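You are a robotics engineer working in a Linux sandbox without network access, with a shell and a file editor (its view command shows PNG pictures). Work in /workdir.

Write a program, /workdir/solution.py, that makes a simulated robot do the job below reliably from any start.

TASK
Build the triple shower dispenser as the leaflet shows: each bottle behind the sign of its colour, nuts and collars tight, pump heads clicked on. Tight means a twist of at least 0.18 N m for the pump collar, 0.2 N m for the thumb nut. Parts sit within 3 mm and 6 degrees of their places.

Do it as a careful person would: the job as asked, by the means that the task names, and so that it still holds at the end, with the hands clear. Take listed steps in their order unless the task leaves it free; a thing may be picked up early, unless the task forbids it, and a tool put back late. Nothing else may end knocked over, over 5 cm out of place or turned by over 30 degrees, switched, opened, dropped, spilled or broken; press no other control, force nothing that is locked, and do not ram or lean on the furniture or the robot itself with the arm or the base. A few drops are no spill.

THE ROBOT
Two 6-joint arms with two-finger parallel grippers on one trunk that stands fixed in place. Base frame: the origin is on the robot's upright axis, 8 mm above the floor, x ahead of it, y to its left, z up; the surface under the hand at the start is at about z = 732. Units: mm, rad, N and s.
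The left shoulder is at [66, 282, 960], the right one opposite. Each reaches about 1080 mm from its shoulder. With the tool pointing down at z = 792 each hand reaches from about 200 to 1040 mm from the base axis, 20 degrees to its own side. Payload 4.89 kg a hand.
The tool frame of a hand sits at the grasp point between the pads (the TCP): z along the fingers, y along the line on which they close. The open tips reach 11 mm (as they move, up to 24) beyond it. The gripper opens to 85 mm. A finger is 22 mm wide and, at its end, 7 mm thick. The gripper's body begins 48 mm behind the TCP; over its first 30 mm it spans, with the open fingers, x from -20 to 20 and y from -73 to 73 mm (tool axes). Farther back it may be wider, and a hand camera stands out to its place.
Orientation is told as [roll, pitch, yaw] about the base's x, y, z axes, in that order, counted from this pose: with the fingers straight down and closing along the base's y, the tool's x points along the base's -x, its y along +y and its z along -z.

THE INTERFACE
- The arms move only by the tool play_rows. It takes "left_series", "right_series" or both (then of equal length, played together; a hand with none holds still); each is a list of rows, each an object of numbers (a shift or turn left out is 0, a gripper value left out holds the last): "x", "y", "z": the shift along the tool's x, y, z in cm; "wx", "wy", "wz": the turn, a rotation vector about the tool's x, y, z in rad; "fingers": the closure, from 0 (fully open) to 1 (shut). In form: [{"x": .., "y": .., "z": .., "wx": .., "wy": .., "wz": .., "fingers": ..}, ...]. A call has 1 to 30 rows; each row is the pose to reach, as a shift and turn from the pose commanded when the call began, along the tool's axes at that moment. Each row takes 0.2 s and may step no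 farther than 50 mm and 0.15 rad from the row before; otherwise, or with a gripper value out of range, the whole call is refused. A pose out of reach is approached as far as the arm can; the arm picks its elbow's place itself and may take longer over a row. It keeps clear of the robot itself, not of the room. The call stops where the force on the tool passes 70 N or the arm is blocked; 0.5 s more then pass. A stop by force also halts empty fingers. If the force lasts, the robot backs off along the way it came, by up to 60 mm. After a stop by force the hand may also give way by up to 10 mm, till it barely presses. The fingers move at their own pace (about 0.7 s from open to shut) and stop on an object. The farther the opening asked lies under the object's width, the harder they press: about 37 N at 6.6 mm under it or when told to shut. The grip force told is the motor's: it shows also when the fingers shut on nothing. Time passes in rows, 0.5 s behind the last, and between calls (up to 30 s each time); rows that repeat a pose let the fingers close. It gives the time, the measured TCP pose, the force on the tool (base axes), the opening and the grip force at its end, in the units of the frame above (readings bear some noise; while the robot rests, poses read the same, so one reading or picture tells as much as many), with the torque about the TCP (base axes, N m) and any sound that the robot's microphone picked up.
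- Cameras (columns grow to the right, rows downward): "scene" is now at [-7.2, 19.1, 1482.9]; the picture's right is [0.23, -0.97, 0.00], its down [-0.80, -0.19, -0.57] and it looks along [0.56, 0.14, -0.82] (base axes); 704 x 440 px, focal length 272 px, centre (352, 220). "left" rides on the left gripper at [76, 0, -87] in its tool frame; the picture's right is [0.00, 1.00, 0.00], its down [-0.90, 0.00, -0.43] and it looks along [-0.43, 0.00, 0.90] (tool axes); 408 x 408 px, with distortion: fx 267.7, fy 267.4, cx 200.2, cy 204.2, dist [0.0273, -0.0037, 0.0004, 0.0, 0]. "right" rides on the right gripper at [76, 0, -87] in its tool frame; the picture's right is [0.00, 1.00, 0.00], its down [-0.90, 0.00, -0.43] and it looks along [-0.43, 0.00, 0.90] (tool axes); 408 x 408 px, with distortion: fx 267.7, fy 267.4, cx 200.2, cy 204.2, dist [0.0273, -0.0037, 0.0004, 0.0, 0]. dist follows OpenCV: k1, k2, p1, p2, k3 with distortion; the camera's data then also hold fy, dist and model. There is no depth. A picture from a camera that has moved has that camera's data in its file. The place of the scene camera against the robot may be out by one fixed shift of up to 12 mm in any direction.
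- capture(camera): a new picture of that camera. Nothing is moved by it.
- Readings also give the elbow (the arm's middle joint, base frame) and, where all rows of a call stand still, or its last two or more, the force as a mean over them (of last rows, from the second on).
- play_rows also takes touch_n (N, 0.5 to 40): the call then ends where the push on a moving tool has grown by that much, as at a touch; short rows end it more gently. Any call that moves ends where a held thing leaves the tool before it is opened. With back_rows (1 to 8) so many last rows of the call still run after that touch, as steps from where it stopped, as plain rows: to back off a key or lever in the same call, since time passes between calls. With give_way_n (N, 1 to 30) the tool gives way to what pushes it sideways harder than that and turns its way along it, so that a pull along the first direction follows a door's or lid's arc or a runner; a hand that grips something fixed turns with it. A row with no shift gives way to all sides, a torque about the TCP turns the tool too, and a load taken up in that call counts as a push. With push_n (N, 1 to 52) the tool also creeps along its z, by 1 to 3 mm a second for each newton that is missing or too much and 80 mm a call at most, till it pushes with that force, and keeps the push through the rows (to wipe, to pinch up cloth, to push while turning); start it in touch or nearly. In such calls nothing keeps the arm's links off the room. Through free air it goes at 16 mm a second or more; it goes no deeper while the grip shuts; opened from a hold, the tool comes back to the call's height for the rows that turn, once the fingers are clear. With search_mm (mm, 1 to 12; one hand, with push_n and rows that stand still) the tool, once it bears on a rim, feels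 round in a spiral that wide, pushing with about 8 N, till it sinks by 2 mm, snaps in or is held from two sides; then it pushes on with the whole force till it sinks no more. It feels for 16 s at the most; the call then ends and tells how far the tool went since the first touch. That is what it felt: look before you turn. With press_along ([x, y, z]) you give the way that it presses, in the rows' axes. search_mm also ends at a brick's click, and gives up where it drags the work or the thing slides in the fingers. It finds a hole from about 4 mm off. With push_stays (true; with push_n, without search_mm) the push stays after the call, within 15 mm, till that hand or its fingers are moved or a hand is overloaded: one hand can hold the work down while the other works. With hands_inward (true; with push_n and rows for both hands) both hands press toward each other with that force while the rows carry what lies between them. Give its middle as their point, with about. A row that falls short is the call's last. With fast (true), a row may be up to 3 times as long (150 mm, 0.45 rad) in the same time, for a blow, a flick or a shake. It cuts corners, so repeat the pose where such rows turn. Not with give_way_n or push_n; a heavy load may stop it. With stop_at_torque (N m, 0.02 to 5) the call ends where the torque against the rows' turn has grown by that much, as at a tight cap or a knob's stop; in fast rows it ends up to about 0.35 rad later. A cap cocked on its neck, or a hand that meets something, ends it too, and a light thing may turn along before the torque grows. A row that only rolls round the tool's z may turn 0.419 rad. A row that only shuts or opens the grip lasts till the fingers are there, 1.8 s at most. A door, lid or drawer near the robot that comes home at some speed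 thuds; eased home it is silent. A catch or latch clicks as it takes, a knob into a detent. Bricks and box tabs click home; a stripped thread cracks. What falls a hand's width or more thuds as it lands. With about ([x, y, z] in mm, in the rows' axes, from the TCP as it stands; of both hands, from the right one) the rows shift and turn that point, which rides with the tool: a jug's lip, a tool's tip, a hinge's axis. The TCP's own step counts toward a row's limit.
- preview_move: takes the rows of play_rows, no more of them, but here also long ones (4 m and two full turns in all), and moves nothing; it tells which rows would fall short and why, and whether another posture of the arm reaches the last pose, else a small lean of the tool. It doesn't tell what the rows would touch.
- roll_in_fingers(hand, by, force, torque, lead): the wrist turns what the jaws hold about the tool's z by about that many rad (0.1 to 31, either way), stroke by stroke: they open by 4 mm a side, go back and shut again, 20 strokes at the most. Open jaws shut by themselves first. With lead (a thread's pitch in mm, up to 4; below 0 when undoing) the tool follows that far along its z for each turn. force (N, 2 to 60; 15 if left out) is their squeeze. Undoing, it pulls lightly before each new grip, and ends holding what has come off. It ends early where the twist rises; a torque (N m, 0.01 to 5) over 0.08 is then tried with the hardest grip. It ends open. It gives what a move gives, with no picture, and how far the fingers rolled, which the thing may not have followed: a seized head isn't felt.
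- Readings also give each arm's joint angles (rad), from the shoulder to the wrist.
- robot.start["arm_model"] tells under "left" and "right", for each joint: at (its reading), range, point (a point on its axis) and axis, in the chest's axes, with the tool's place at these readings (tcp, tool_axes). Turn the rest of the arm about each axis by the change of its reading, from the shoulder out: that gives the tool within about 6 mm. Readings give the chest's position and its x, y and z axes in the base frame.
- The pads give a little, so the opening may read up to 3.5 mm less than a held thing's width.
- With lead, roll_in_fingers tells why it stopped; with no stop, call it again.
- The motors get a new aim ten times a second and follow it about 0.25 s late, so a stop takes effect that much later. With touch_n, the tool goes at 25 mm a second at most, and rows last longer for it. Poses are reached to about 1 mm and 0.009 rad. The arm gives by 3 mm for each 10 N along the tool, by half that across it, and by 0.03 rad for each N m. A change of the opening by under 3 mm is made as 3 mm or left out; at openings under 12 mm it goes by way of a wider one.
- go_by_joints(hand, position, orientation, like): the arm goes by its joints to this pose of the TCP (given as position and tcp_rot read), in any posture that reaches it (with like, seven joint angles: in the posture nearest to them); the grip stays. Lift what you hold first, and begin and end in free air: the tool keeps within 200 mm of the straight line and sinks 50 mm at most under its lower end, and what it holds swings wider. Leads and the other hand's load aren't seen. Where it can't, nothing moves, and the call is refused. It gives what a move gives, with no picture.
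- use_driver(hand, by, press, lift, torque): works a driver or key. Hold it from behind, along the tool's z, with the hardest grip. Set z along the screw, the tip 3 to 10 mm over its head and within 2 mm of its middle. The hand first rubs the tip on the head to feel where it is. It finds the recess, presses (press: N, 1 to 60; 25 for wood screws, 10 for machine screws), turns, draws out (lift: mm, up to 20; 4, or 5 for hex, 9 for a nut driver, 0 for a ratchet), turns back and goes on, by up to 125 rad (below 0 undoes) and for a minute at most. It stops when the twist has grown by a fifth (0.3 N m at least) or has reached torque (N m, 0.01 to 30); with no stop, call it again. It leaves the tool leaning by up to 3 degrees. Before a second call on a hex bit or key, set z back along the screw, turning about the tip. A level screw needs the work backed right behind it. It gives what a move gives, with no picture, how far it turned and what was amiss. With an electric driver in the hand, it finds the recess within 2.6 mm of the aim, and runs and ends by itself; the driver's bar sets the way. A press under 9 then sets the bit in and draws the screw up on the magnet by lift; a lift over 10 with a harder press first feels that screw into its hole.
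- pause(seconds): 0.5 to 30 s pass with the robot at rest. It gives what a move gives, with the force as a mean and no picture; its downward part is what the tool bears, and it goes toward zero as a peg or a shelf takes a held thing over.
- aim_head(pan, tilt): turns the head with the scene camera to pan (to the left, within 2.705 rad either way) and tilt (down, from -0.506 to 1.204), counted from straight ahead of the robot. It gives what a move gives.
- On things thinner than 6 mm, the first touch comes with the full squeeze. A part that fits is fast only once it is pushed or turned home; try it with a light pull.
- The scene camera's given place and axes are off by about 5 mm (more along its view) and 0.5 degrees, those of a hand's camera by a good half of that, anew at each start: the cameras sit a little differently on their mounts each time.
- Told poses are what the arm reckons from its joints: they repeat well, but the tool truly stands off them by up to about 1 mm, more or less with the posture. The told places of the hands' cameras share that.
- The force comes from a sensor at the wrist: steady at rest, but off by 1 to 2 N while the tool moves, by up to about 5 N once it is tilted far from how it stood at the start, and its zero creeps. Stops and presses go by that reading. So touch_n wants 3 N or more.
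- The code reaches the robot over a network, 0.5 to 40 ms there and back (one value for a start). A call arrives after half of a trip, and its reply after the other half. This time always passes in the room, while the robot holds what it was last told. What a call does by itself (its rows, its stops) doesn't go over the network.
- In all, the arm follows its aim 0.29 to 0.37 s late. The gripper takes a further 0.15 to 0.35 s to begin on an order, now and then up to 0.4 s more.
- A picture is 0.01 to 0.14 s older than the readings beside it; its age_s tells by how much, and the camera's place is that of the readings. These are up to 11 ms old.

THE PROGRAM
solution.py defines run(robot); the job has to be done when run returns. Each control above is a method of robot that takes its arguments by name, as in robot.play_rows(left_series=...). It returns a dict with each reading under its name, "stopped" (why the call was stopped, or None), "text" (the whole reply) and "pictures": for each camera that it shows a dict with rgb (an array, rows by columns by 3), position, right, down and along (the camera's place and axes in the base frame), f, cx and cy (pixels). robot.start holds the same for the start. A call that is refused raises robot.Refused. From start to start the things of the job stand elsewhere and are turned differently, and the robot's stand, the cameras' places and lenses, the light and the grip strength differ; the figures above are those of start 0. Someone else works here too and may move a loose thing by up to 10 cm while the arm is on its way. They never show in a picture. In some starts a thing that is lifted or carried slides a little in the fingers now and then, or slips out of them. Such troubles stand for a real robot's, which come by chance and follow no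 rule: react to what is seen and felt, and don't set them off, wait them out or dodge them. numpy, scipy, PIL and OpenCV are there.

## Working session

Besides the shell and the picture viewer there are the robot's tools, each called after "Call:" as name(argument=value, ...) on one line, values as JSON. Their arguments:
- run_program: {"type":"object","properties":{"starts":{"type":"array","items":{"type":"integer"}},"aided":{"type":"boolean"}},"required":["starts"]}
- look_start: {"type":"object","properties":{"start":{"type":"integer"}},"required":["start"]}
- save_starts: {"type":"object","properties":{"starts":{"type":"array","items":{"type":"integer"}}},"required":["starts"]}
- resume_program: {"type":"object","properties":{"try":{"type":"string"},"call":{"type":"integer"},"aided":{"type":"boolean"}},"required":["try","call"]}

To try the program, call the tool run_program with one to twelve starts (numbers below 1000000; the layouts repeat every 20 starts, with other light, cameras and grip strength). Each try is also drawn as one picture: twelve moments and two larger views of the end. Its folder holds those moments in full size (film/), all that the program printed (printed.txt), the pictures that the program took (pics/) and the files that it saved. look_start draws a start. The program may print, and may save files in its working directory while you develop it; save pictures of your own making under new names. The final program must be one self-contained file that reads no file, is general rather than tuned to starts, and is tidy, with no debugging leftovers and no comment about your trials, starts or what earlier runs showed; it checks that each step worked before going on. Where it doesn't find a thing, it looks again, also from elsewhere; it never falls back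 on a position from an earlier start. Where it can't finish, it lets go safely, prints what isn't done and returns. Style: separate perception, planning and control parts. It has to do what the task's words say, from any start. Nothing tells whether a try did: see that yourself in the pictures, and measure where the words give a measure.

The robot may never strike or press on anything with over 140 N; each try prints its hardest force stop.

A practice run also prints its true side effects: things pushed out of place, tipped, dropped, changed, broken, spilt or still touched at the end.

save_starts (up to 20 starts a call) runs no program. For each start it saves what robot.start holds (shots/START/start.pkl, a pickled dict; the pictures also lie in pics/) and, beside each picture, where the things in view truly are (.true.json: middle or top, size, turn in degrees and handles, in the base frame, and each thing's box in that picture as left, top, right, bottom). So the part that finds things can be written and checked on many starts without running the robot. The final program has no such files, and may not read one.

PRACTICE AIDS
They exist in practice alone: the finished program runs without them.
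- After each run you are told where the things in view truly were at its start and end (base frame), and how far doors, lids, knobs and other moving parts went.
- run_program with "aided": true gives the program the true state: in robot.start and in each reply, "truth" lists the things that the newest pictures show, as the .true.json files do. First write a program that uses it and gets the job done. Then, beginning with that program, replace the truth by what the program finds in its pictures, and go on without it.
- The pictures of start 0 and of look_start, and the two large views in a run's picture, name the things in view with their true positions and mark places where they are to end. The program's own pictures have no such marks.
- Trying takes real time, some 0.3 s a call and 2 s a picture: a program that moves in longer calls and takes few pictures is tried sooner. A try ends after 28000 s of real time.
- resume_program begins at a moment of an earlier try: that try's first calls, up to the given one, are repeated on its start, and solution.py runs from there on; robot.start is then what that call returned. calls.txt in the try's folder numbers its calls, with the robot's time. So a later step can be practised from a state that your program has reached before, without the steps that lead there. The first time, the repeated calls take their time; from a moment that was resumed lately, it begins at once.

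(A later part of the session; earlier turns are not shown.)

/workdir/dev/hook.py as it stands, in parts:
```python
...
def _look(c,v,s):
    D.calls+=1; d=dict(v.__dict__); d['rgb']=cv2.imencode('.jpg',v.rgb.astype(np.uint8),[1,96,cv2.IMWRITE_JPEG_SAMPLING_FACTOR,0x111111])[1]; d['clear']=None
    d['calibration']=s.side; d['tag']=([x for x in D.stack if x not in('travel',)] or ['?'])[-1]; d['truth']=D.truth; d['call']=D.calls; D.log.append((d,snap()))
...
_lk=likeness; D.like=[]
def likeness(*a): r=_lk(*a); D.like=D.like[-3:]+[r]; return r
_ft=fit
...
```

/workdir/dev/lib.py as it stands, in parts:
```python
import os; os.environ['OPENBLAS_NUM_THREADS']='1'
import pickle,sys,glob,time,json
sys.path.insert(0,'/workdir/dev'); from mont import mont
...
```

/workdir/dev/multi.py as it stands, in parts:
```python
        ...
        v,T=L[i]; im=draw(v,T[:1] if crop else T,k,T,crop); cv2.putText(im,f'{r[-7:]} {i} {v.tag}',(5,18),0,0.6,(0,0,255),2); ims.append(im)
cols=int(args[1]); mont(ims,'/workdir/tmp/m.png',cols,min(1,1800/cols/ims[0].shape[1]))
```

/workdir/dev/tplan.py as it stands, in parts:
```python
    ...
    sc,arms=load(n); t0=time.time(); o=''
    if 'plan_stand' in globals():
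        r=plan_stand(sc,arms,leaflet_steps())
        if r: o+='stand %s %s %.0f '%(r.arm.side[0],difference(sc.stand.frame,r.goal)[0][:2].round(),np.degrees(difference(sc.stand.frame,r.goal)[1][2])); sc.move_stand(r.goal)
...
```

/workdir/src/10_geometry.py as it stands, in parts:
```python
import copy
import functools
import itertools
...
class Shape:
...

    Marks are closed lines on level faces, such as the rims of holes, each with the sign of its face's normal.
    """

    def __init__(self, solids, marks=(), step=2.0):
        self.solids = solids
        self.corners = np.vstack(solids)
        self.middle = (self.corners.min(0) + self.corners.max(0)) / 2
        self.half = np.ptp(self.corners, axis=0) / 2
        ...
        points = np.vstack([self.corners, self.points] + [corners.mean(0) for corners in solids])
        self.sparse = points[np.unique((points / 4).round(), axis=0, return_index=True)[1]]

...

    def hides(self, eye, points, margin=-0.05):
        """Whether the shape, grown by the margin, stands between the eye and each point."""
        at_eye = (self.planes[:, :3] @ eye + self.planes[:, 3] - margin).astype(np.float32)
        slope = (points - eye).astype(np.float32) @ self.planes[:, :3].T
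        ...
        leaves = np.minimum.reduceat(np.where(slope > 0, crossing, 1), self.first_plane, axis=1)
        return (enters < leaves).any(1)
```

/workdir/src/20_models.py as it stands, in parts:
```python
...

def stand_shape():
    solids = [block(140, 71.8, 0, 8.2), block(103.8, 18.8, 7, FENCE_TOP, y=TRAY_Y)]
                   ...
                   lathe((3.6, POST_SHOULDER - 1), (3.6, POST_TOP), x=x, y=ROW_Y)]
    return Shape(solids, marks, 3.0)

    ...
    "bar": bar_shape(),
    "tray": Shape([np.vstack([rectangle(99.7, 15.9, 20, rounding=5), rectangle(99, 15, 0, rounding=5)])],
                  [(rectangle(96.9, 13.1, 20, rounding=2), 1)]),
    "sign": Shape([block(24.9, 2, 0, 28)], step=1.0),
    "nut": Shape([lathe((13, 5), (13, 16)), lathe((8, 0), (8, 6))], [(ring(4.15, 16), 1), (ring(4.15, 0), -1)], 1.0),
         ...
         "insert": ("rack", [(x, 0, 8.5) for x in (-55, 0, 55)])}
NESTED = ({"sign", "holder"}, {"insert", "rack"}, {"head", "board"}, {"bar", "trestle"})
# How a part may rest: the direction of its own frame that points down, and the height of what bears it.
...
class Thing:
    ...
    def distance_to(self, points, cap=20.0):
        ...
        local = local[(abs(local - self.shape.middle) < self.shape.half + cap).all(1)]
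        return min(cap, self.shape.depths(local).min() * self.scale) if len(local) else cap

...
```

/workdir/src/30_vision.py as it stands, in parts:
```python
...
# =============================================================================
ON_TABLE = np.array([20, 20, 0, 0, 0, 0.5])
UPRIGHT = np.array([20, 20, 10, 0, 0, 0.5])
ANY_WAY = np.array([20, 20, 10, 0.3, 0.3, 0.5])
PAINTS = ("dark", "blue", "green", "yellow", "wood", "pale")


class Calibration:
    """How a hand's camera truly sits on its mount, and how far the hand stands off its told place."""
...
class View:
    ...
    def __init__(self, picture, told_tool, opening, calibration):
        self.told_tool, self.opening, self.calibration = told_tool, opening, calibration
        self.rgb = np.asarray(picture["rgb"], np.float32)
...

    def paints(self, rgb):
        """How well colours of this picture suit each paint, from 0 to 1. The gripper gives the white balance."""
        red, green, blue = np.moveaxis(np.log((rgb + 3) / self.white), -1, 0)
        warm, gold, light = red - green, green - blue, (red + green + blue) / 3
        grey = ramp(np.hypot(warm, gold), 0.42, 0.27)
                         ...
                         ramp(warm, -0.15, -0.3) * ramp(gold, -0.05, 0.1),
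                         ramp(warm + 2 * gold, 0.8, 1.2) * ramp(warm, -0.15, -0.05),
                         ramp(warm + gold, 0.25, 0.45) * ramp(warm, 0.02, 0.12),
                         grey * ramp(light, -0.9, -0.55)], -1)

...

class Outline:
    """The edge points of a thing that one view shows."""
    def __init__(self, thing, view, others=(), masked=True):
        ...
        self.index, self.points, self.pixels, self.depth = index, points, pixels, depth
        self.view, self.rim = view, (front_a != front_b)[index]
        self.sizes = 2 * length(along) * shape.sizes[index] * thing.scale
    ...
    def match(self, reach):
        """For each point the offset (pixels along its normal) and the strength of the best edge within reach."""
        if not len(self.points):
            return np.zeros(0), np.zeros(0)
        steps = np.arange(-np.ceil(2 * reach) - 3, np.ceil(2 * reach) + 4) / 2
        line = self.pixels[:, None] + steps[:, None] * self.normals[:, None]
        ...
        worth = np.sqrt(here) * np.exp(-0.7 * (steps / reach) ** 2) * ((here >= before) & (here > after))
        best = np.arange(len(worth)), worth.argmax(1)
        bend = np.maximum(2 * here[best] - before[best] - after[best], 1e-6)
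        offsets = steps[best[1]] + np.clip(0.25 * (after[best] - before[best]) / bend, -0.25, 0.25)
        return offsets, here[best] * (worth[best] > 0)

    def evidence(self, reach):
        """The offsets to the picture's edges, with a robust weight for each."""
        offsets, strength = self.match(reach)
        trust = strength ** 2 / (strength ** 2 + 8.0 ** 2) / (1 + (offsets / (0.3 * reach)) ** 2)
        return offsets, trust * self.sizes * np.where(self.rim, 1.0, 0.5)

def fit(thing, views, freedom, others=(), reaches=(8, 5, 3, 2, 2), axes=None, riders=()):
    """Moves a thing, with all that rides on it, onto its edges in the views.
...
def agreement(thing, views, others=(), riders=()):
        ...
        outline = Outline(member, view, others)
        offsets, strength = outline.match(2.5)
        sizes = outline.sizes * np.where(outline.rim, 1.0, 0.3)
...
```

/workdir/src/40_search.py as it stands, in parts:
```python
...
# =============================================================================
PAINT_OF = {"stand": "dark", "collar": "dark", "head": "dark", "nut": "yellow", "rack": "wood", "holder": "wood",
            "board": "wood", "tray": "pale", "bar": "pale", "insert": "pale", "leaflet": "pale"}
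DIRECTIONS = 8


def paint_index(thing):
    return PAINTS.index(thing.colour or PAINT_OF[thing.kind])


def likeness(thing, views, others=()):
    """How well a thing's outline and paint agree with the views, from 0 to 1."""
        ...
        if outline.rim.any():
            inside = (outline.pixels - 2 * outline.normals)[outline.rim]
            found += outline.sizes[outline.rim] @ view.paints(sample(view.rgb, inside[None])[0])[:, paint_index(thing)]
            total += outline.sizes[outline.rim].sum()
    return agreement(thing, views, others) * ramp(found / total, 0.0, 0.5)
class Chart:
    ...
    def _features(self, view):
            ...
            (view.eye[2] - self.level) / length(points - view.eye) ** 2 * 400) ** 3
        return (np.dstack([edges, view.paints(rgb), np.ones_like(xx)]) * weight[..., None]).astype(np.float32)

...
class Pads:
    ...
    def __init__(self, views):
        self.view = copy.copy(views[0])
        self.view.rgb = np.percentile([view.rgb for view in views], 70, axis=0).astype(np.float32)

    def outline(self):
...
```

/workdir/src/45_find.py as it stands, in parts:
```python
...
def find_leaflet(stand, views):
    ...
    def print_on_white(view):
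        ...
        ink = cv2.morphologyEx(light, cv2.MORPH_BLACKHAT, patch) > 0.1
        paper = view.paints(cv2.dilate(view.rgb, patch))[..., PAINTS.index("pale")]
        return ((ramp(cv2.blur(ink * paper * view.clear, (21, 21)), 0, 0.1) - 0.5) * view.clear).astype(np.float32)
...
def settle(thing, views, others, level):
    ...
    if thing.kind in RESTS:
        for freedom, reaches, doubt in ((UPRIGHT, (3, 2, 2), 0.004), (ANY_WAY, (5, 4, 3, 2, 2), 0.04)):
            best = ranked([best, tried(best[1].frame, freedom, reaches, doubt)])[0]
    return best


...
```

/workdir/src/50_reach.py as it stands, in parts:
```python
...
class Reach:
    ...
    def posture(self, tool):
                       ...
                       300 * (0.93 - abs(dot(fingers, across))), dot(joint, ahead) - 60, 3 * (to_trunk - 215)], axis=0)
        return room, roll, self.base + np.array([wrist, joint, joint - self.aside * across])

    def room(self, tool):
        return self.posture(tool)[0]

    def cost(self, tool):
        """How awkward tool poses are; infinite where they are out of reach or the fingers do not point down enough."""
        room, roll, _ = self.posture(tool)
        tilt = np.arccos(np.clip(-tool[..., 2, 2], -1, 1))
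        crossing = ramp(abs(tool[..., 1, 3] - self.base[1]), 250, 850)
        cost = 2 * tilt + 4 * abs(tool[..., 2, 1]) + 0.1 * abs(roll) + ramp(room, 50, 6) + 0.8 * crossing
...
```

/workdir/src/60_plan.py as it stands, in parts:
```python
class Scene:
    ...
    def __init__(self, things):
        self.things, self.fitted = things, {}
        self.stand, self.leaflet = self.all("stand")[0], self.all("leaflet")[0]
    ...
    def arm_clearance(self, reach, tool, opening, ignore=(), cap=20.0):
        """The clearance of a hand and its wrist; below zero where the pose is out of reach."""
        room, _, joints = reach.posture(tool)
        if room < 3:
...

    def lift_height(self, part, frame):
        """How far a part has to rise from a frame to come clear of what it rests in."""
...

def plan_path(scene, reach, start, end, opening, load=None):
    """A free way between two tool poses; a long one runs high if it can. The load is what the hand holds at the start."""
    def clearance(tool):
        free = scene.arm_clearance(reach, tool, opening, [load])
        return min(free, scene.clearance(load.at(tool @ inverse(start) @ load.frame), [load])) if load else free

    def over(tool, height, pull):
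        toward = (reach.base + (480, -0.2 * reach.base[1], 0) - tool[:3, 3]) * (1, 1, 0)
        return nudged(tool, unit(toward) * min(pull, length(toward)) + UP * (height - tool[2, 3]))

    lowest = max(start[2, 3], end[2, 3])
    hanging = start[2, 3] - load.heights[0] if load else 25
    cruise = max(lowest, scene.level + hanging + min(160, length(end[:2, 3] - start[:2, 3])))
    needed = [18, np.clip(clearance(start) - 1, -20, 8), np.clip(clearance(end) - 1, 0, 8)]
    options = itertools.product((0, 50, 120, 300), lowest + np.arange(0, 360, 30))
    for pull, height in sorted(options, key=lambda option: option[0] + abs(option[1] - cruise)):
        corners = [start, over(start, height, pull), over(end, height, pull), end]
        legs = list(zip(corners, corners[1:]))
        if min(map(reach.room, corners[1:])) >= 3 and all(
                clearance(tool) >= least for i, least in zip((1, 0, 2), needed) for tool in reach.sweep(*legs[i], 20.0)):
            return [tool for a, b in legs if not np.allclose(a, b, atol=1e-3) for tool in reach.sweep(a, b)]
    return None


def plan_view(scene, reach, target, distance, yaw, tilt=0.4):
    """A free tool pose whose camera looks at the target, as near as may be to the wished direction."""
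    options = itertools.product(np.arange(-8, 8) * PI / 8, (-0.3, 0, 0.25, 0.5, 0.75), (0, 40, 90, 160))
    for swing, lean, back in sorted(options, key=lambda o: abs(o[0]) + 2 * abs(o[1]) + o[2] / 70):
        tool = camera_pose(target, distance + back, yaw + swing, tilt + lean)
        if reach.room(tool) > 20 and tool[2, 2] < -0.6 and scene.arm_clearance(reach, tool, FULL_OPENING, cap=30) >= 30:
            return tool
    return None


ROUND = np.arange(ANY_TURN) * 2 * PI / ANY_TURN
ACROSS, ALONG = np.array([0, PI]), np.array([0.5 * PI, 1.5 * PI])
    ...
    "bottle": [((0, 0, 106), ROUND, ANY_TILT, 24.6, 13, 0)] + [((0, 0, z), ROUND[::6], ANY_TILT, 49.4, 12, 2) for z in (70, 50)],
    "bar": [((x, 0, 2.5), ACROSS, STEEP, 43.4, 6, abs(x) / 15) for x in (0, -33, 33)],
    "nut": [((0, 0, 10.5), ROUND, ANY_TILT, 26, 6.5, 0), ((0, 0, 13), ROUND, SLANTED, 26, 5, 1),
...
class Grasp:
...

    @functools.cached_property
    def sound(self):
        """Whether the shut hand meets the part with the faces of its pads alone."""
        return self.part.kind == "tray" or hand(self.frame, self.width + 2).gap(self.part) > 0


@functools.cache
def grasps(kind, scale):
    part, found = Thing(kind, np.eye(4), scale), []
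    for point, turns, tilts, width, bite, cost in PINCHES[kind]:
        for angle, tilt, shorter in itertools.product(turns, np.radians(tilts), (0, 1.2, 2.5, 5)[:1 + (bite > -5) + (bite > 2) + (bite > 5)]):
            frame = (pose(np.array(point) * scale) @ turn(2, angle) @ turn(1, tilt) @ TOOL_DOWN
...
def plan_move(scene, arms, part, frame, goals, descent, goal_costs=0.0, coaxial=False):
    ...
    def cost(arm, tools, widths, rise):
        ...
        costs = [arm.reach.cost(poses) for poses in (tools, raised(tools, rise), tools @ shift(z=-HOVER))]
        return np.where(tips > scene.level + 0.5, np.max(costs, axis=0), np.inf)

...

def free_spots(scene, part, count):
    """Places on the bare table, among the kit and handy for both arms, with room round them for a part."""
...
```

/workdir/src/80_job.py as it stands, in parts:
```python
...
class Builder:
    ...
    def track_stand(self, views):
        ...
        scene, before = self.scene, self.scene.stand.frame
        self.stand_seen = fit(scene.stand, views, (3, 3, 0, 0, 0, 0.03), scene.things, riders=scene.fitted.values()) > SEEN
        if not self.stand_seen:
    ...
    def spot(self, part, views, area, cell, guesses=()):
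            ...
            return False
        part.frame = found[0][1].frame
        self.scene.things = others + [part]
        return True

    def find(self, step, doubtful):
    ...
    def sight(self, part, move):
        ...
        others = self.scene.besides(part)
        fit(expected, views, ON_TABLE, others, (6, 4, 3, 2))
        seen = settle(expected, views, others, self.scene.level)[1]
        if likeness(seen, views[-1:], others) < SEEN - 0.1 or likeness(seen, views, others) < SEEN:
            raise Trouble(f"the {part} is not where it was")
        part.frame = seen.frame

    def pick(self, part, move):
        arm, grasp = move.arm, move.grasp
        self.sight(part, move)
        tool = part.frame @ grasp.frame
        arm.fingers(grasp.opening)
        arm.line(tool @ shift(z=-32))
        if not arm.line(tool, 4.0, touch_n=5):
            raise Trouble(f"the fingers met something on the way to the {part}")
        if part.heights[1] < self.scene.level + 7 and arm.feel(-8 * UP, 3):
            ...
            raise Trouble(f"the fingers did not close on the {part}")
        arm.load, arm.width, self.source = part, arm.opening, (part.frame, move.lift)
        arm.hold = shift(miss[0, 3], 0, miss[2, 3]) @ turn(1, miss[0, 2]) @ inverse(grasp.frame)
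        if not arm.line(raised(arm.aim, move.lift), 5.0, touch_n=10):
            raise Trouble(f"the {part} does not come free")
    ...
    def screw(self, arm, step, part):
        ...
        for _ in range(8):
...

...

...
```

```bash
cd /workdir && cat > tmp/ed7.py <<'EOF'
exec(open('/workdir/dev/ed.py').read())
rep("ramp(warm + 2 * gold, 0.8, 1.2) * ramp(warm, -0.15, -0.05)","ramp(2 * gold - warm, 0.45, 0.8) * ramp(warm, -0.15, -0.05)")
cut('    def paints(self, rgb):','        warm, gold, light','''    @functools.cached_property
    def tones(self):
        """The picture with its hues smoothed and strengthened."""
        grey = self.rgb.mean(2, keepdims=True)
        return grey + 4 * cv2.GaussianBlur(self.rgb - grey, (0, 0), 1.0)

    @functools.cached_property
    def paints(self):
        """How well each pixel suits each paint, from 0 to 1. The gripper gives the white balance."""
        red, green, blue = np.moveaxis(np.log((cv2.GaussianBlur(self.rgb, (0, 0), 0.7) + 3) / self.white), -1, 0)
''')
rep("grey * ramp(light, -0.9, -0.55)], -1)","grey * ramp(light, -0.9, -0.55)]).astype(np.float32)")
rep("np.dstack([edges, view.paints(rgb), np.ones_like(xx)])","np.dstack([edges, *(sample(paint, pixels) for paint in view.paints), np.ones_like(xx)])")
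rep('''paper = view.paints(cv2.dilate(view.rgb, patch))[..., PAINTS.index("pale")]''','''paper = cv2.dilate(view.paints[PAINTS.index("pale")], patch)''')
rep('''            inside = (outline.pixels - 2 * outline.normals)[outline.rim]
            found += outline.sizes[outline.rim] @ view.paints(sample(view.rgb, inside[None])[0])[:, paint_index(thing)]
''','''            inside = [(outline.pixels - way * outline.normals)[outline.rim] for way in (2, 4)]
            found += outline.sizes[outline.rim] @ sample(view.paints[paint_index(thing)], inside).max(0)
''')
cut('PAINT_OF = {','DIRECTIONS = 8','')
cut('def paint_index(thing):','def likeness','')
rep('''PAINTS = ("dark", "blue", "green", "yellow", "wood", "pale")
''','''PAINTS = ("dark", "blue", "green", "yellow", "wood", "pale")
PAINT_OF = {"stand": "dark", "collar": "dark", "head": "dark", "pads": "dark", "nut": "yellow", "rack": "wood", "holder": "wood",
            "board": "wood", "trestle": "wood", "tray": "pale", "bar": "pale", "insert": "pale", "leaflet": "pale"}
''')
rep('''class Outline:''','''def paint_index(thing):
    return PAINTS.index(thing.colour or PAINT_OF[thing.kind])


class Outline:''')
rep("self.view, self.rim = view, (front_a != front_b)[index]","self.thing, self.view, self.rim = thing, view, (front_a != front_b)[index]")
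cut('        steps = np.arange(-np.ceil(2 * reach) - 3','        best = np.arange','''        steps = np.arange(-np.ceil(2 * reach) - 5, np.ceil(2 * reach) + 6) / 2
        line = self.pixels[:, None] + steps[:, None] * self.normals[:, None]
        aside = (self.normals[:, ::-1] * (1, -1))[:, None]
        tones = sum(sample(self.view.tones, line[:, 2:-2] + way * aside) for way in (-1.8, 0, 1.8)) / 3
        strength = length(tones[:, 4:] - tones[:, :-4]) / np.sqrt(3)
        before, here, after = strength[:, :-2], strength[:, 1:-1], strength[:, 2:]
        steps = steps[5:-5]
        worth = np.sqrt(here) * np.exp(-0.7 * (steps / reach) ** 2) * ((here >= before) & (here > after))
        suits = np.ones_like(worth)
        if reach > 3:
            paint = sample(self.view.paints[paint_index(self.thing)], line)
            suits = P0 + np.where(self.rim[:, None], paint[:, :-10] * (1 - P1 * paint[:, 10:]), 0) * (1 - P0)
        worth = worth * suits
''')
rep("return offsets, here[best] * (worth[best] > 0)","return offsets, here[best] * (worth[best] > 0), suits[best]")
rep("return np.zeros(0), np.zeros(0)","return np.zeros((3, 0))")
rep("""        offsets, strength = self.match(reach)
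        trust = strength ** 2 / (strength ** 2 + 8.0 ** 2) / (1 + (offsets / (0.3 * reach)) ** 2)""","""        offsets, strength, suits = self.match(reach)
        trust = suits * strength ** 2 / (strength ** 2 + P3 ** 2) / (1 + (offsets / (P2 * reach)) ** 2)""")
rep("offsets, strength = outline.match(2.5)","offsets, strength, _ = outline.match(2.5)")
rep("ON_TABLE = np","P0,P1,P2,P3=.2,.8,.3,8.\nON_TABLE = np")
EOF
python3 tmp/ed7.py; cat > tmp/tm.py <<'EOF'
exec(open('/workdir/dev/bench.py').read())
B=pickle.load(open('tmp/bench.pkl','rb'))
for P0,P1,P2,P3,re in eval(args[0]):
    rng=np.random.default_rng(0); R={}; t0=time.time()
    for r,i,tag,V,T in B:
        V=[copy.copy(v) for v in V]
        for v in V: v.rgb=v.rgb.astype(np.float32)
        p,*O=[Thing(*t) for t in T]; q=fit(p,V,UPRIGHT,O,(2,2)); e=R.setdefault(('y' if p.colour=='yellow' else '')+p.kind[:3]+tag[0],([],[],[])); e[0].append(likeness(p,V,O))
        for k in range(3):
            t=p.at(nudged(p.frame,unit(rng.normal(size=3))*(4,7,12)[k])); qq=fit(t,V,UPRIGHT,O,re); ok=length(t.pivot-p.pivot)<2; e[2].append(ok)
    print(P0,P1,P2,P3,re,'t%d'%(time.time()-t0),'all %.2f'%np.mean([np.mean(c) for a,b,c in R.values()])); print('  ',' '.join('%s%s c%d|'%(k,' %d'%(100*min(a))*(len(args)>1),100*np.mean(c)) for k,(a,b,c) in R.items()),flush=True)
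EOF
(python3 tmp/tm.py '[(1,0,.3,8,(20,14,10,7,5,3,2,2)),(.2,.8,.3,8,(20,14,10,7,5,3,2,2))]' 1 > tmp/o1 2>&1 & python3 tmp/tm.py '[(.1,.8,.5,12,(20,14,10,7,5,3,2,2)),(.05,.9,.8,12,(20,14,10,7,5,3,2,2))]' > tmp/o2 2>&1; wait); cat tmp/o1 tmp/o2
```

```text
1 0 0.3 8 (20, 14, 10, 7, 5, 3, 2, 2) t43 all 0.78
   tras 80 c66| trav 84 c85| sigs 75 c79| sigv 89 c57| ysigs 88 c83| ysigv 92 c66| bots 85 c96| botv 78 c76| ybots 89 c93| ybotv 80 c86| bars 82 c100| barv 71 c86| nuts 82 c90| nutv 82 c66| inss 71 c64| insv 75 c68| cols 47 c100| colv 67 c41| heas 63 c78| heav 73 c59|
0.2 0.8 0.3 8 (20, 14, 10, 7, 5, 3, 2, 2) t44 all 0.96
   tras 80 c90| trav 84 c100| sigs 75 c92| sigv 89 c100| ysigs 88 c100| ysigv 92 c100| bots 85 c100| botv 78 c100| ybots 89 c100| ybotv 80 c100| bars 82 c100| barv 71 c100| nuts 82 c100| nutv 82 c100| inss 71 c82| insv 75 c77| cols 47 c100| colv 67 c100| heas 63 c97| heav 73 c81|
0.1 0.8 0.5 12 (20, 14, 10, 7, 5, 3, 2, 2) t43 all 0.97
   tras c95| trav c100| sigs c92| sigv c100| ysigs c100| ysigv c100| bots c100| botv c100| ybots c100| ybotv c100| bars c100| barv c100| nuts c100| nutv c100| inss c90| insv c73| cols c100| colv c100| heas c92| heav c88|
0.05 0.9 0.8 12 (20, 14, 10, 7, 5, 3, 2, 2) t43 all 0.93
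   tras c47| trav c100| sigs c92| sigv c100| ysigs c100| ysigv c100| bots c100| botv c100| ybots c100| ybotv c100| bars c93| barv c100| nuts c100| nutv c100| inss c84| insv c68| cols c100| colv c100| heas c92| heav c88|
```

```bash
cd /workdir && cat > tmp/ed8.py <<'EOF'
exec(open('/workdir/dev/ed.py').read())
rep("P0,P1,P2,P3=.2,.8,.3,8.\n","")
rep("P0 + np.where(self.rim[:, None], paint[:, :-10] * (1 - P1 * paint[:, 10:]), 0) * (1 - P0)","0.12 + 0.88 * self.rim[:, None] * paint[:, :-10] * (1 - 0.8 * paint[:, 10:])")
rep("P3 ** 2","10.0 ** 2"); rep("(P2 * reach)","(0.38 * reach)")
rep('''"""For each point the offset (pixels along its normal) and the strength of the best edge within reach."""''','''"""For each point the best edge within reach: its offset (pixels), its strength, and how well its paints suit."""''')
rep('''        self.view = copy.copy(views[0])
        self.view.rgb = np.percentile([view.rgb for view in views], 70, axis=0).astype(np.float32)
''','''        first, blend = views[0], np.percentile([view.rgb for view in views], 70, axis=0)
        self.view = View(dict(first.picture, rgb=blend), first.told_tool, first.opening, first.calibration)
''')
rep("self.told_tool, self.opening, self.calibration = told_tool, opening, calibration","self.picture, self.told_tool, self.opening, self.calibration = picture, told_tool, opening, calibration")
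rep("import copy\n","")
rep('''PAINTS = (''','''WIDE, MEDIUM, FINE = (20, 14, 10, 7, 5, 3, 2, 2), (8, 5, 3, 2, 2), (3, 2, 2)
PAINTS = (''')
rep("reaches=(8, 5, 3, 2, 2), axes","reaches=MEDIUM, axes")
EOF
python3 tmp/ed8.py; sed -i "s/d\['clear'\]=None/d['clear']=d['picture']=None/" dev/hook.py; sed -i 's/import pickle,sys,glob,time,json/import pickle,sys,glob,time,json,copy/' dev/lib.py
cat > tmp/tx.py <<'EOF'
exec(open('/workdir/dev/bench.py').read())
ims=[]
for r,i,tag,V,p,O,u in pairs(['019_start1','019_start7','019_start5']):
    if p.kind!='sign' or (tag=='sight' and p.frame[2,2]>.9 and r!='019_start1'): continue
    fit(p,V,ANY_WAY,O,WIDE)
    for v in V:
        e=unit(p.to_local(v.eye)-p.shape.middle)
        if abs(e[1])<.3: continue
        s=np.sign(e[1]); P=np.stack(np.broadcast_arrays(-s*np.arange(-28,28,.2),2.*s,np.arange(31,-3,-.2)[:,None]),-1)
        im=sample(v.rgb,v.project(p.to_base(P))[0]).astype(np.uint8)[...,::-1].copy(); im[85,:14]=im[85,-14:]=(0,0,255); cv2.putText(im,f'{r[-1]} {i} {tag} {np.degrees(np.arccos(min(1,p.frame[2,2]))):.0f}',(5,12),0,.45,(0,0,255)); ims.append(im)
mont(ims,'tmp/m.png',6,1)
EOF
python3 tmp/tx.py
```

```text
(no output)
```

View /workdir/tmp/m.png

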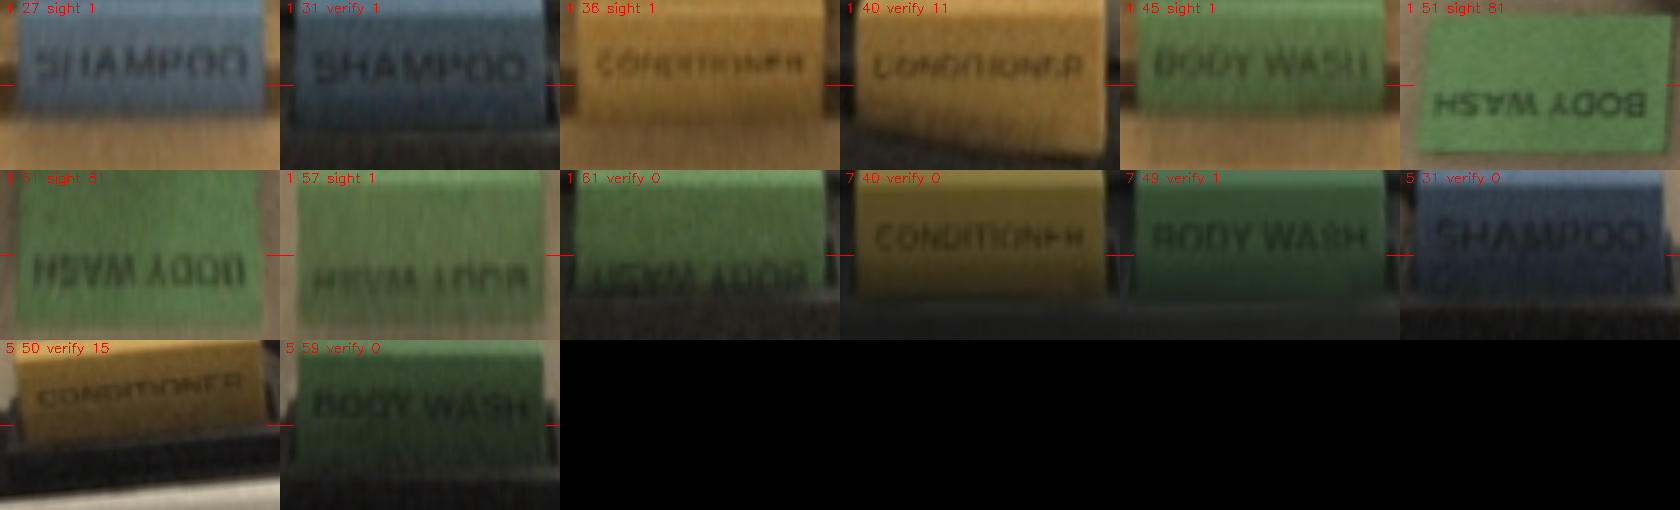

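```bash
cd /workdir && grep -h -E '^==|roll|lower' runs/019_start[1457]/trace.txt | awk '/^==/{if(o)printf "%s; ",o;o="";k=$3} /lower/{h=$0;gsub(/[\[\]]/," ",h);split(h,a," ")} /^    roll/{if(!o)o=k" z"a[5];o=o" "$3}' ; cat > tmp/ed9.py <<'EOF'
exec(open('/workdir/dev/ed.py').read())
# hollows
rep('''each with the sign of its face's normal.
    """

    def __init__(self, solids, marks=(), step=2.0):
        self.solids = solids
''','''each with the sign of its face's normal.
    Hollows are convex spaces that are cut out of the solids.
    """

    def __init__(self, solids, marks=(), step=2.0, hollows=()):
        self.hollow = Shape(hollows, step=100.0) if hollows else None
''')
rep('''        self.sparse = points[np.unique''','''        points = points[self.distances(points) < 0.5]
        self.sparse = points[np.unique''')
cut('    def hides(self, eye, points, margin=-0.05):','        at_eye =','''    def distances(self, points):
        outside = self.depths(points).min(1)
        return np.maximum(outside, -self.hollow.distances(points)) if self.hollow else outside

    def spans(self, eye, points, margin):
        """Where the line from the eye to each point enters and leaves each solid, grown by the margin."""
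''')
rep('''        return (enters < leaves).any(1)
''','''        return enters, leaves

    def hides(self, eye, points, margin=-0.05):
        """Whether the shape stands between the eye and each point."""
        enters, leaves = self.spans(eye, points, margin)
        hidden = enters < leaves
        if self.hollow:
            first, last = self.hollow.spans(eye, points, -margin)
            hidden &= ~((first[:, None] <= enters[..., None]) & (last[:, None] >= leaves[..., None])).any(2)
        return hidden.any(1)
''')
rep("self.shape.depths(local).min() * self.scale","self.shape.distances(local).min() * self.scale")
rep('''    return Shape(solids, marks, 3.0)''','''    return Shape(solids, marks, 3.0, [shaft(rim, PLATE) for rim, _ in marks])''')
rep('''def stand_shape():''','''def shaft(rim, floor):
    """The space under and just over an opening."""
    return np.vstack([rim + 25 * UP, rim * (1, 1, 0) + floor * UP])


def tray_shape():
    body, rim = [rectangle(99.7, 15.9, 20, rounding=5), rectangle(99, 15, 0, rounding=5)], rectangle(96.9, 13.1, 20, rounding=2)
    return Shape([np.vstack(body)], [(rim, 1)], hollows=[shaft(rim, 2.5)])


def stand_shape():''')
cut('    "tray": Shape([np.vstack','    "sign": Shape(','    "tray": tray_shape(),\n')
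rep('NESTED = ({"sign", "holder"}, {"insert", "rack"}, {"head", "board"}, {"bar", "trestle"})','''NESTED = ({"insert", "rack"}, {"insert", "bottle"}, {"insert", "bar"}, {"insert", "collar"}, {"insert", "head"},
          {"bar", "stand"}, {"bar", "bottle"}, {"bar", "trestle"}, {"nut", "stand"}, {"collar", "bottle"})''')
# limbs
rep('''        return room, roll, self.base + np.array([wrist, joint, joint - self.aside * across])
''','''        return room, roll, self.base + np.array([wrist, joint, joint - self.aside * across])

    def limbs(self, tool):
        """Points along the wrist and the forearm."""
        wrist, joint, forearm = self.posture(tool)[2]
        out, span = unit(forearm - self.base), length(forearm - self.base)
        along = (span ** 2 + self.upper ** 2 - self.fore ** 2) / (2 * span)
        elbow = self.base + along * out + np.sqrt(max(self.upper ** 2 - along ** 2, 0)) * unit(UP - out[2] * out)
        return np.vstack([np.linspace(wrist, joint, 3), np.linspace(joint, forearm, 4), np.linspace(forearm, elbow, 9)])
''')
cut('        room, _, joints = reach.posture(tool)','    def lift_height','''        if reach.room(tool) < 3:
            return -100.0
        limbs = reach.limbs(tool)
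        lowest = limbs[:, 2].min() - self.level
        near = self.things if lowest < 280 else [self.leaflet]
        to_wall = self.leaflet.position[0] + 190 - limbs[:, 0].max()
        free = min(lowest, to_wall, *(thing.distance_to(limbs, cap + LIMB_RADIUS) for thing in near))
        return min(free - LIMB_RADIUS, self.clearance(hand(tool, opening), ignore, cap))

''')
rep('"""The clearance of a hand and its wrist;','"""The clearance of a hand and its arm;')
# low carry
cut('def plan_path(','def plan_view(','''def plan_path(scene, reach, start, end, opening, load=None):
    """A free way between two tool poses. An empty hand goes high; a load is carried slowly and no higher than need be."""
    def clearance(tool):
        free = scene.arm_clearance(reach, tool, opening, [load])
        return min(free, scene.clearance(load.at(tool @ inverse(start) @ load.frame), [load])) if load else free

    def over(tool, height, pull):
        toward = (reach.base + (480, -0.2 * reach.base[1], 0) - tool[:3, 3]) * (1, 1, 0)
        return nudged(tool, unit(toward) * min(pull, length(toward)) + UP * (height - tool[2, 3]))

    def climbing_late(level_leg):
        heights = [start[2, 3] + max(scene.level + 40 - load.heights[0], 0)]
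        for tool in level_leg:
            heights.append(next((height for height in np.arange(heights[-1], tool[2, 3], 10)
                                 if clearance(over(tool, height, 0)) >= 20), tool[2, 3]))
        heights = np.array(heights[1:])
        return [over(tool, max(heights[i:] - 20 * np.arange(-1, len(heights) - i - 1).clip(0)), 0)
                for i, tool in enumerate(level_leg)]

    lowest = max(start[2, 3], end[2, 3])
    cruise = scene.level + (start[2, 3] - load.heights[0] + 40 if load else 25 + min(160, length(end[:2, 3] - start[:2, 3])))
    needed = [18, np.clip(clearance(start) - 1, -20, 8), np.clip(clearance(end) - 1, -20 if load else 0, 8)]
    options = itertools.product((0, 50, 120, 300), lowest + np.arange(0, 360, 20))
    for pull, height in sorted(options, key=lambda option: option[0] + abs(option[1] - cruise)):
        corners = [start, over(start, height, pull), over(end, height, pull), end]
        if min(map(reach.room, corners[1:])) >= 3 and all(
                clearance(tool) >= least for i, least in zip((1, 0, 2), needed) for tool in reach.sweep(*corners[i:i + 2], 20.0)):
            if load and not pull:
                corners[1:3] = climbing_late(corners[1:2] + reach.sweep(*corners[1:3], 20.0))[:-1] + corners[2:3]
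            return [tool for a, b in zip(corners, corners[1:]) if not np.allclose(a, b, atol=1e-3)
                    for tool in reach.sweep(a, b, 30.0 if load else 40.0)]
    return None


''')
rep("np.clip(clearance(end) - 1, -20 if load else 0, 8)","np.clip(clearance(end) - 1, 0, 8)")
# mishaps
rep("self.things, self.fitted = things, {}","self.things, self.fitted, self.failed_grips = things, {}, []")
rep('''        return np.where(tips > scene.level + 0.5, np.max(costs, axis=0), np.inf)''','''        tried = sum(ramp(length(tools[..., :3, 3] - grip[:3, 3]), 40, 10) * ramp((tools * grip)[..., :3, :3].sum((-1, -2)), 2.3, 3)
                    for grip in scene.failed_grips)
        return np.where(tips > scene.level + 0.5, np.max(costs, axis=0) + tried, np.inf)''')
rep('''        arm.line(tool @ shift(z=-32))
''','''        arm.line(tool @ shift(z=-32))
        self.scene.failed_grips.append(tool)
''')
rep('''        arm.load, arm.width, self.source =''','''        self.scene.failed_grips.pop()
        arm.load, arm.width, self.source =''')
# settle
rep('''        for freedom, reaches, doubt in ((UPRIGHT, (3, 2, 2), 0.004), (ANY_WAY, (5, 4, 3, 2, 2), 0.04)):
            best = ranked([best, tried(best[1].frame, freedom, reaches, doubt)])[0]
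    return best
''','''        for freedom, doubt in ((UPRIGHT, 0.004), (ANY_WAY, 0.04 if thing.frame[2, 2] > 0.999 else 0.01)):
            best = ranked([best] + [tried(best[1].frame, freedom, reaches, doubt) for reaches in (FINE, MEDIUM, WIDE)])[0]
    return best


def right_way_up(sign, views):
    """Turns the model of a fallen sign so that the print lies in its upper half."""
    lighter = 0.0
    for view in views:
        facing = unit(sign.to_local(view.eye))[1]
        bands = [[(x, 2 * np.sign(facing), 14 + way * z) for x in range(-19, 20) for z in (2.5, 3.7, 4.9)] for way in (1, -1)]
        pixels = view.project(sign.to_base(bands))[0]
        shown = (sample(view.paints[paint_index(sign)], pixels) > 0.3).all(0)
        upper, lower = np.log(sample(view.rgb, pixels).mean(2) + 3)
        lighter += facing ** 2 * shown @ np.clip(upper - lower, -0.3, 0.3)
    if lighter > 0:
        sign.frame = sign.place(z=28) @ turn(1, PI)
''')
rep('''        part.frame = found[0][1].frame
''','''        part.frame = found[0][1].frame
        if part.kind == "sign" and part.frame[2, 2] < 0.9:
            right_way_up(part, views)
''')
rep('''        fit(expected, views, ON_TABLE, others, (6, 4, 3, 2))
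''','''        fit(expected, views, ON_TABLE, others)
''')
rep('''        part.frame = seen.frame

''','''        if part.kind == "sign" and seen.frame[2, 2] < 0.9:
            right_way_up(seen, views)
        move, spin = difference(part.frame, seen.frame)
        part.frame = seen.frame
        if length(move) > 5 or length(spin) > 0.2:
            raise Trouble(f"the {part} lies otherwise than it seemed")

''')
cut('''        fit(part, views, (4, 4, 0, 0, 0, 0.1)''','''            raise Trouble(f"the {part} does not sit right")''','''        fit(part, views, (4, 4, 0, 0, 0, 0.1), others)
        score, seen = settle(part, views, others, self.scene.level)
        part.frame = seen.frame
        move, spin = difference(goal, part.frame)
        if score < SEEN or length(move) > 3 or length(spin) > np.radians(6):
''')
cut('''        seat = step.goal_near(self.scene, part.frame)
        arm.fingers(arm.width + PLAY)''','''        for force in (12, 20''','''        seat = step.goal_near(self.scene, part.frame)
        self.withdraw(arm)
        home = plan_press(self.scene, arm, part.at(seat))
        self.go(arm, raised(home, HOVER))
        arm.fingers(0)
        arm.line(raised(home, step.entry + 3))
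        arm.feel(-UP * (step.entry + 4))
''')
rep('''def free_spots(''','''def plan_press(scene, arm, head):
    """The easiest tool pose that has the lowest edge of the shut finger tips on the middle of a head's top."""
    top = head.to_base(head.shape.corners.max(0) * UP)
    lean = np.cross(-UP, unit((top - arm.reach.base) * (1, 1, 0)))
    tools = [tool_pose(top, yaw, lean * tilt) for yaw in (lean_and_yaw(arm.aim)[1], *ROUND) for tilt in np.arange(0, 0.6, 0.05)]
    tools = [tool @ shift(11 * np.clip(8 * tool[2, 0], -1, 1), 0, -tip_depth(0)) for tool in tools]
    return min(tools, key=lambda tool: arm.reach.cost(raised(tool, HOVER)) + 0.15 * length(difference(arm.aim, tool)[1])
               + 10 * (scene.leaflet.gap(hand(tool, FULL_OPENING)) < 15))


def free_spots(''')
# stand drag
rep('''    "bar": [((x, 0, 2.5), ACROSS''','''    "stand": [((x, ROW_Y, 92), ROUND, SLANTED, 14.5, 9, 0) for x in (-POST_X, POST_X)],
    "bar": [((x, 0, 2.5), ACROSS''')
rep('''def free_spots(''','''def plan_pull(scene, arms):
    """Where a post stands too far off for a nut to be screwed on: the least slide of the stand that brings it in reach."""
    def room(frame):
        tools = [tool_pose(stand.at(frame).to_base((x, ROW_Y, POST_TOP)) + (HOVER + 12) * UP) for x in (-POST_X, POST_X)]
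        return min(max(arm.reach.room(tool) for arm in arms) for tool in tools)

    stand = scene.stand
    if room(stand.frame) > 12:
        return None
    slides = itertools.product(range(0, 41, 5), ROUND[::2], np.radians(np.arange(-20, 21, 4)))
    frames = [nudged(stand.frame, (way * np.cos(heading), way * np.sin(heading), 0), angle * UP)
              for way, heading, angle in sorted(slides, key=lambda slide: slide[0] + 100 * abs(slide[2]))]
    for wanted in (28, 18, 10):
        for frame in frames:
            if room(frame) > wanted and all(stand.at(frame).gap(thing) > min(stand.gap(thing) - 1, 8) for thing in scene.besides(stand)):
                move = plan_move(scene, arms, stand, stand.frame, [frame], 0)
                if move:
                    return move
    return None


def free_spots(''')
rep('''    # ---- the steps

''','''    # ---- the steps

    def pull_stand(self):
        """Slides the empty stand a little nearer if one of its posts is out of reach."""
        stand, move = self.scene.stand, plan_pull(self.scene, self.arms)
        if move:
            arm, tool = move.arm, stand.frame @ move.grasp.frame
            self.go(arm, tool @ shift(z=-HOVER))
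            self.grip(arm, stand, move.grasp)
            arm.line(move.goal @ move.grasp.frame, 2.0, touch_n=25)
            self.withdraw(arm)
            self.stand_seen = False

''')
cut('''    def pick(self, part, move):''','''        arm.fingers(grasp.opening)''','''    def grip(self, arm, part, grasp):
        tool = part.frame @ grasp.frame
''')
rep('''        if not arm.line(raised(arm.aim, move.lift), 5.0, touch_n=10):''','''
    def pick(self, part, move):
        self.sight(part, move)
        self.grip(move.arm, part, move.grasp)
        if not move.arm.line(raised(move.arm.aim, move.lift), 5.0, touch_n=10):''')
rep('''        builder.explore()
''','''        builder.explore()
        builder.pull_stand()
''')
rep("scene.things, riders=scene.fitted.values()) > SEEN","scene.things, WIDE[2:], riders=scene.fitted.values()) > SEEN")
EOF
python3 tmp/ed9.py; sed -i "s/'plan_stand'/'plan_pull'/;s/plan_stand(sc,arms,leaflet_steps())/plan_pull(sc,arms)/" dev/tplan.py; echo; (python3 dev/tdet.py 0 1 2 3 4 5 6 7 8 9 > tmp/o1 2>&1 & python3 dev/tdet.py 10 11 12 13 14 15 16 17 18 19 > tmp/o2 2>&1; wait); cat tmp/o1 tmp/o2
```

```text
nut z6.8 18.151 12.95; nut z15.1 18.326 12.776; collar z4.8 10.472; collar z4.7 10.629; collar z5.3 10.455; nut z8.2 18.326 15.708 11.537; nut z8.8 18.326 15.708 11.554; collar z5.2 11.222; collar z4.8 11.118; collar z5.4 10.838; nut z15.5 18.5 15.708 6.301; nut z9.1 18.5 15.708 5.288; collar z7.8 14.277; collar z7.4 14.277; collar z7.5 14.277; nut z7.4 18.326 15.708 4.468; nut z13.7 18.326 15.708 4.468; collar z7. 14.451; collar z6.5 15.324; collar z7.2 15.324; 
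0 ra 74 ho 82 ba 92 bob 81 boy 78 bog 77 tr 62 co 86,85,85 nu 83,82 he 87,86,85 bo 70 bo 60 bo  in 79,78,75 t32 
1 ra 80 ho 81 ba 89 bob 83 boy 84 bog 83 tr 82 co 89,87,87 nu 85,82 he 87,87,86 bo 69 bo 78 bo 49 in 84,77,77 t32 
2 ra 72 ho 71 ba 90 bob 82 boy 81 bog 82 tr 75 co 84,82,79 nu 78,72 he 83,83,82 bo  bo  bo  in 81,79,77 t30 
3 ra 82 ho 73 ba 94 bob 82 boy 80 bog 80 tr 81 co 87,86,86 nu 87,85 he 87,87,84 bo 68 bo 79 bo 72 in 77,75,75 t34 
4 ra 75 ho 83 ba 91 bob 83 boy 84 bog 77 tr 71 co 87,86,86 nu 76,65 he 84,84,82 bo  bo  bo  in 76,76,75 t29 
5 ra 83 ho 75 ba 95 bob 80 boy 86 bog 83 tr 80 co 90,89,88 nu 69,67 he 86(179),82(25),79(25) bo 89 bo 41 bo 26 in 82,80,76 t33 
6 ra 79 ho 74 ba 91 bob 85 boy 83 bog 87 tr 79 co 86,86,83 nu 81,72(64) he 87,87,85 bo 60 bo 88 bo  in 79,78,77 t30 
7 ra 80 ho 73 ba 94 bob 83 boy 82 bog 79 tr 73 co 88,87,85 nu 80,72 he 86,85,83 bo 60 bo 81 bo  in 80,76,72 t31 
8 ra 85 ho 63 ba 91 bob 86 boy 83 bog 85 tr 80 co 90,89,88 nu 82,79 he 86,86,85 bo 64 bo 91 bo  in 84,82,80 t34 
9 ra 80 ho 69 ba 83 bob 75 boy 79 bog 77 tr 74 co 88,87,87 nu 85,81 he 86,86,84 bo 77 bo 69 bo 50 in 81,80,78 t36 
10 ra 77 ho 68 ba 94 bob 80 boy 81 bog 77 tr 81 co 88,88,88 nu 75,75 he 86,83,83 bo 74 bo 64 bo 43 in 75,74,72 t36 
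11 ra 78 ho 80 ba 93 bob 81 boy 87 bog 86 tr 78 co 90,90,78 nu 81,78 he 85,85,83 bo 75 bo  bo  in 80,78,75 t32 
12 ra 80 ho 80 ba 93 bob 78 boy 80 bog 83 tr 64 co 91,90,89 nu 87,81 he 86,85,84 bo 81 bo 64 bo  in 79,75,73 t32 
13 ra 80 ho 76 ba 92 bob 83 boy 83 bog 75 tr 80 co 90,89,88 nu 84,79 he 87,87,86 bo 62 bo 67 bo 75 in 76,76,74 t35 
14 ra 80 ho 81 ba 93 bob 80 boy 84 bog 79 tr 80 co 89,88,83 nu 75,72(61) he 85,85,84 bo 64 bo 78 bo 70 in 80,78,78 t31 
15 ra 80 ho 79 ba 94 bob 78 boy 77 bog 80 tr 79 co 87,85,82 nu 80,67 he 87,86,84 bo 66 bo  bo  in 79,78,78 t30 
16 ra 84 ho 82 ba 93 bob 84 boy 83 bog 80 tr 79 co 89,89,89 nu 84,81 he 87,86,84 bo 58 bo 74 bo 39 in 83,82,79 t35 
17 ra 76 ho 78 ba 93 bob 83 boy 77 bog 80 tr 81 co 88,88,87 nu 85,84 he 86,84,83 bo 65 bo 81 bo 67 in 77,77,77 t34 
18 ra 75 ho 56 ba 92 bob 86 boy 82 bog 81 tr 78 co 87,86,85 nu 82,65 he 87,85,85 bo 62 bo 70 bo  in 77,77,77 t30 
19 ra 74 ho 71 ba 91 bob 82 boy 83 bog 79 tr 80 co 86,85,84 nu 74,67 he 85,83,82 bo 68 bo 77 bo 22 in 75,73,72 t33 
```

```bash
cd /workdir && cat > tmp/tv.py <<'EOF'
exec(open('/workdir/dev/lib.py').read())
C=pickle.load(open('tmp/cal.pkl','rb')); ims=[]
for n,kind,j in ((2,'head',1),(4,'head',1),(6,'nut',1),(14,'nut',1),(4,'nut',1),(18,'holder',0)):
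    V,T=dataset(n,C[n][0]); F=[Thing(*t) for t in pickle.load(open(f'tmp/found{n}.pkl','rb'))]; t=[t for t in F if t.kind==kind][j]
    for v in nearest_views(t,[v for v in V if v.name=='survey'])[:2]: ims.append(draw(v,[t]+F,*((2,F,72) if kind!='nut' else (8,F,18))))
mont(ims,'tmp/m.png',6,1)
EOF
python3 tmp/tv.py
```

```text
(no output)
```

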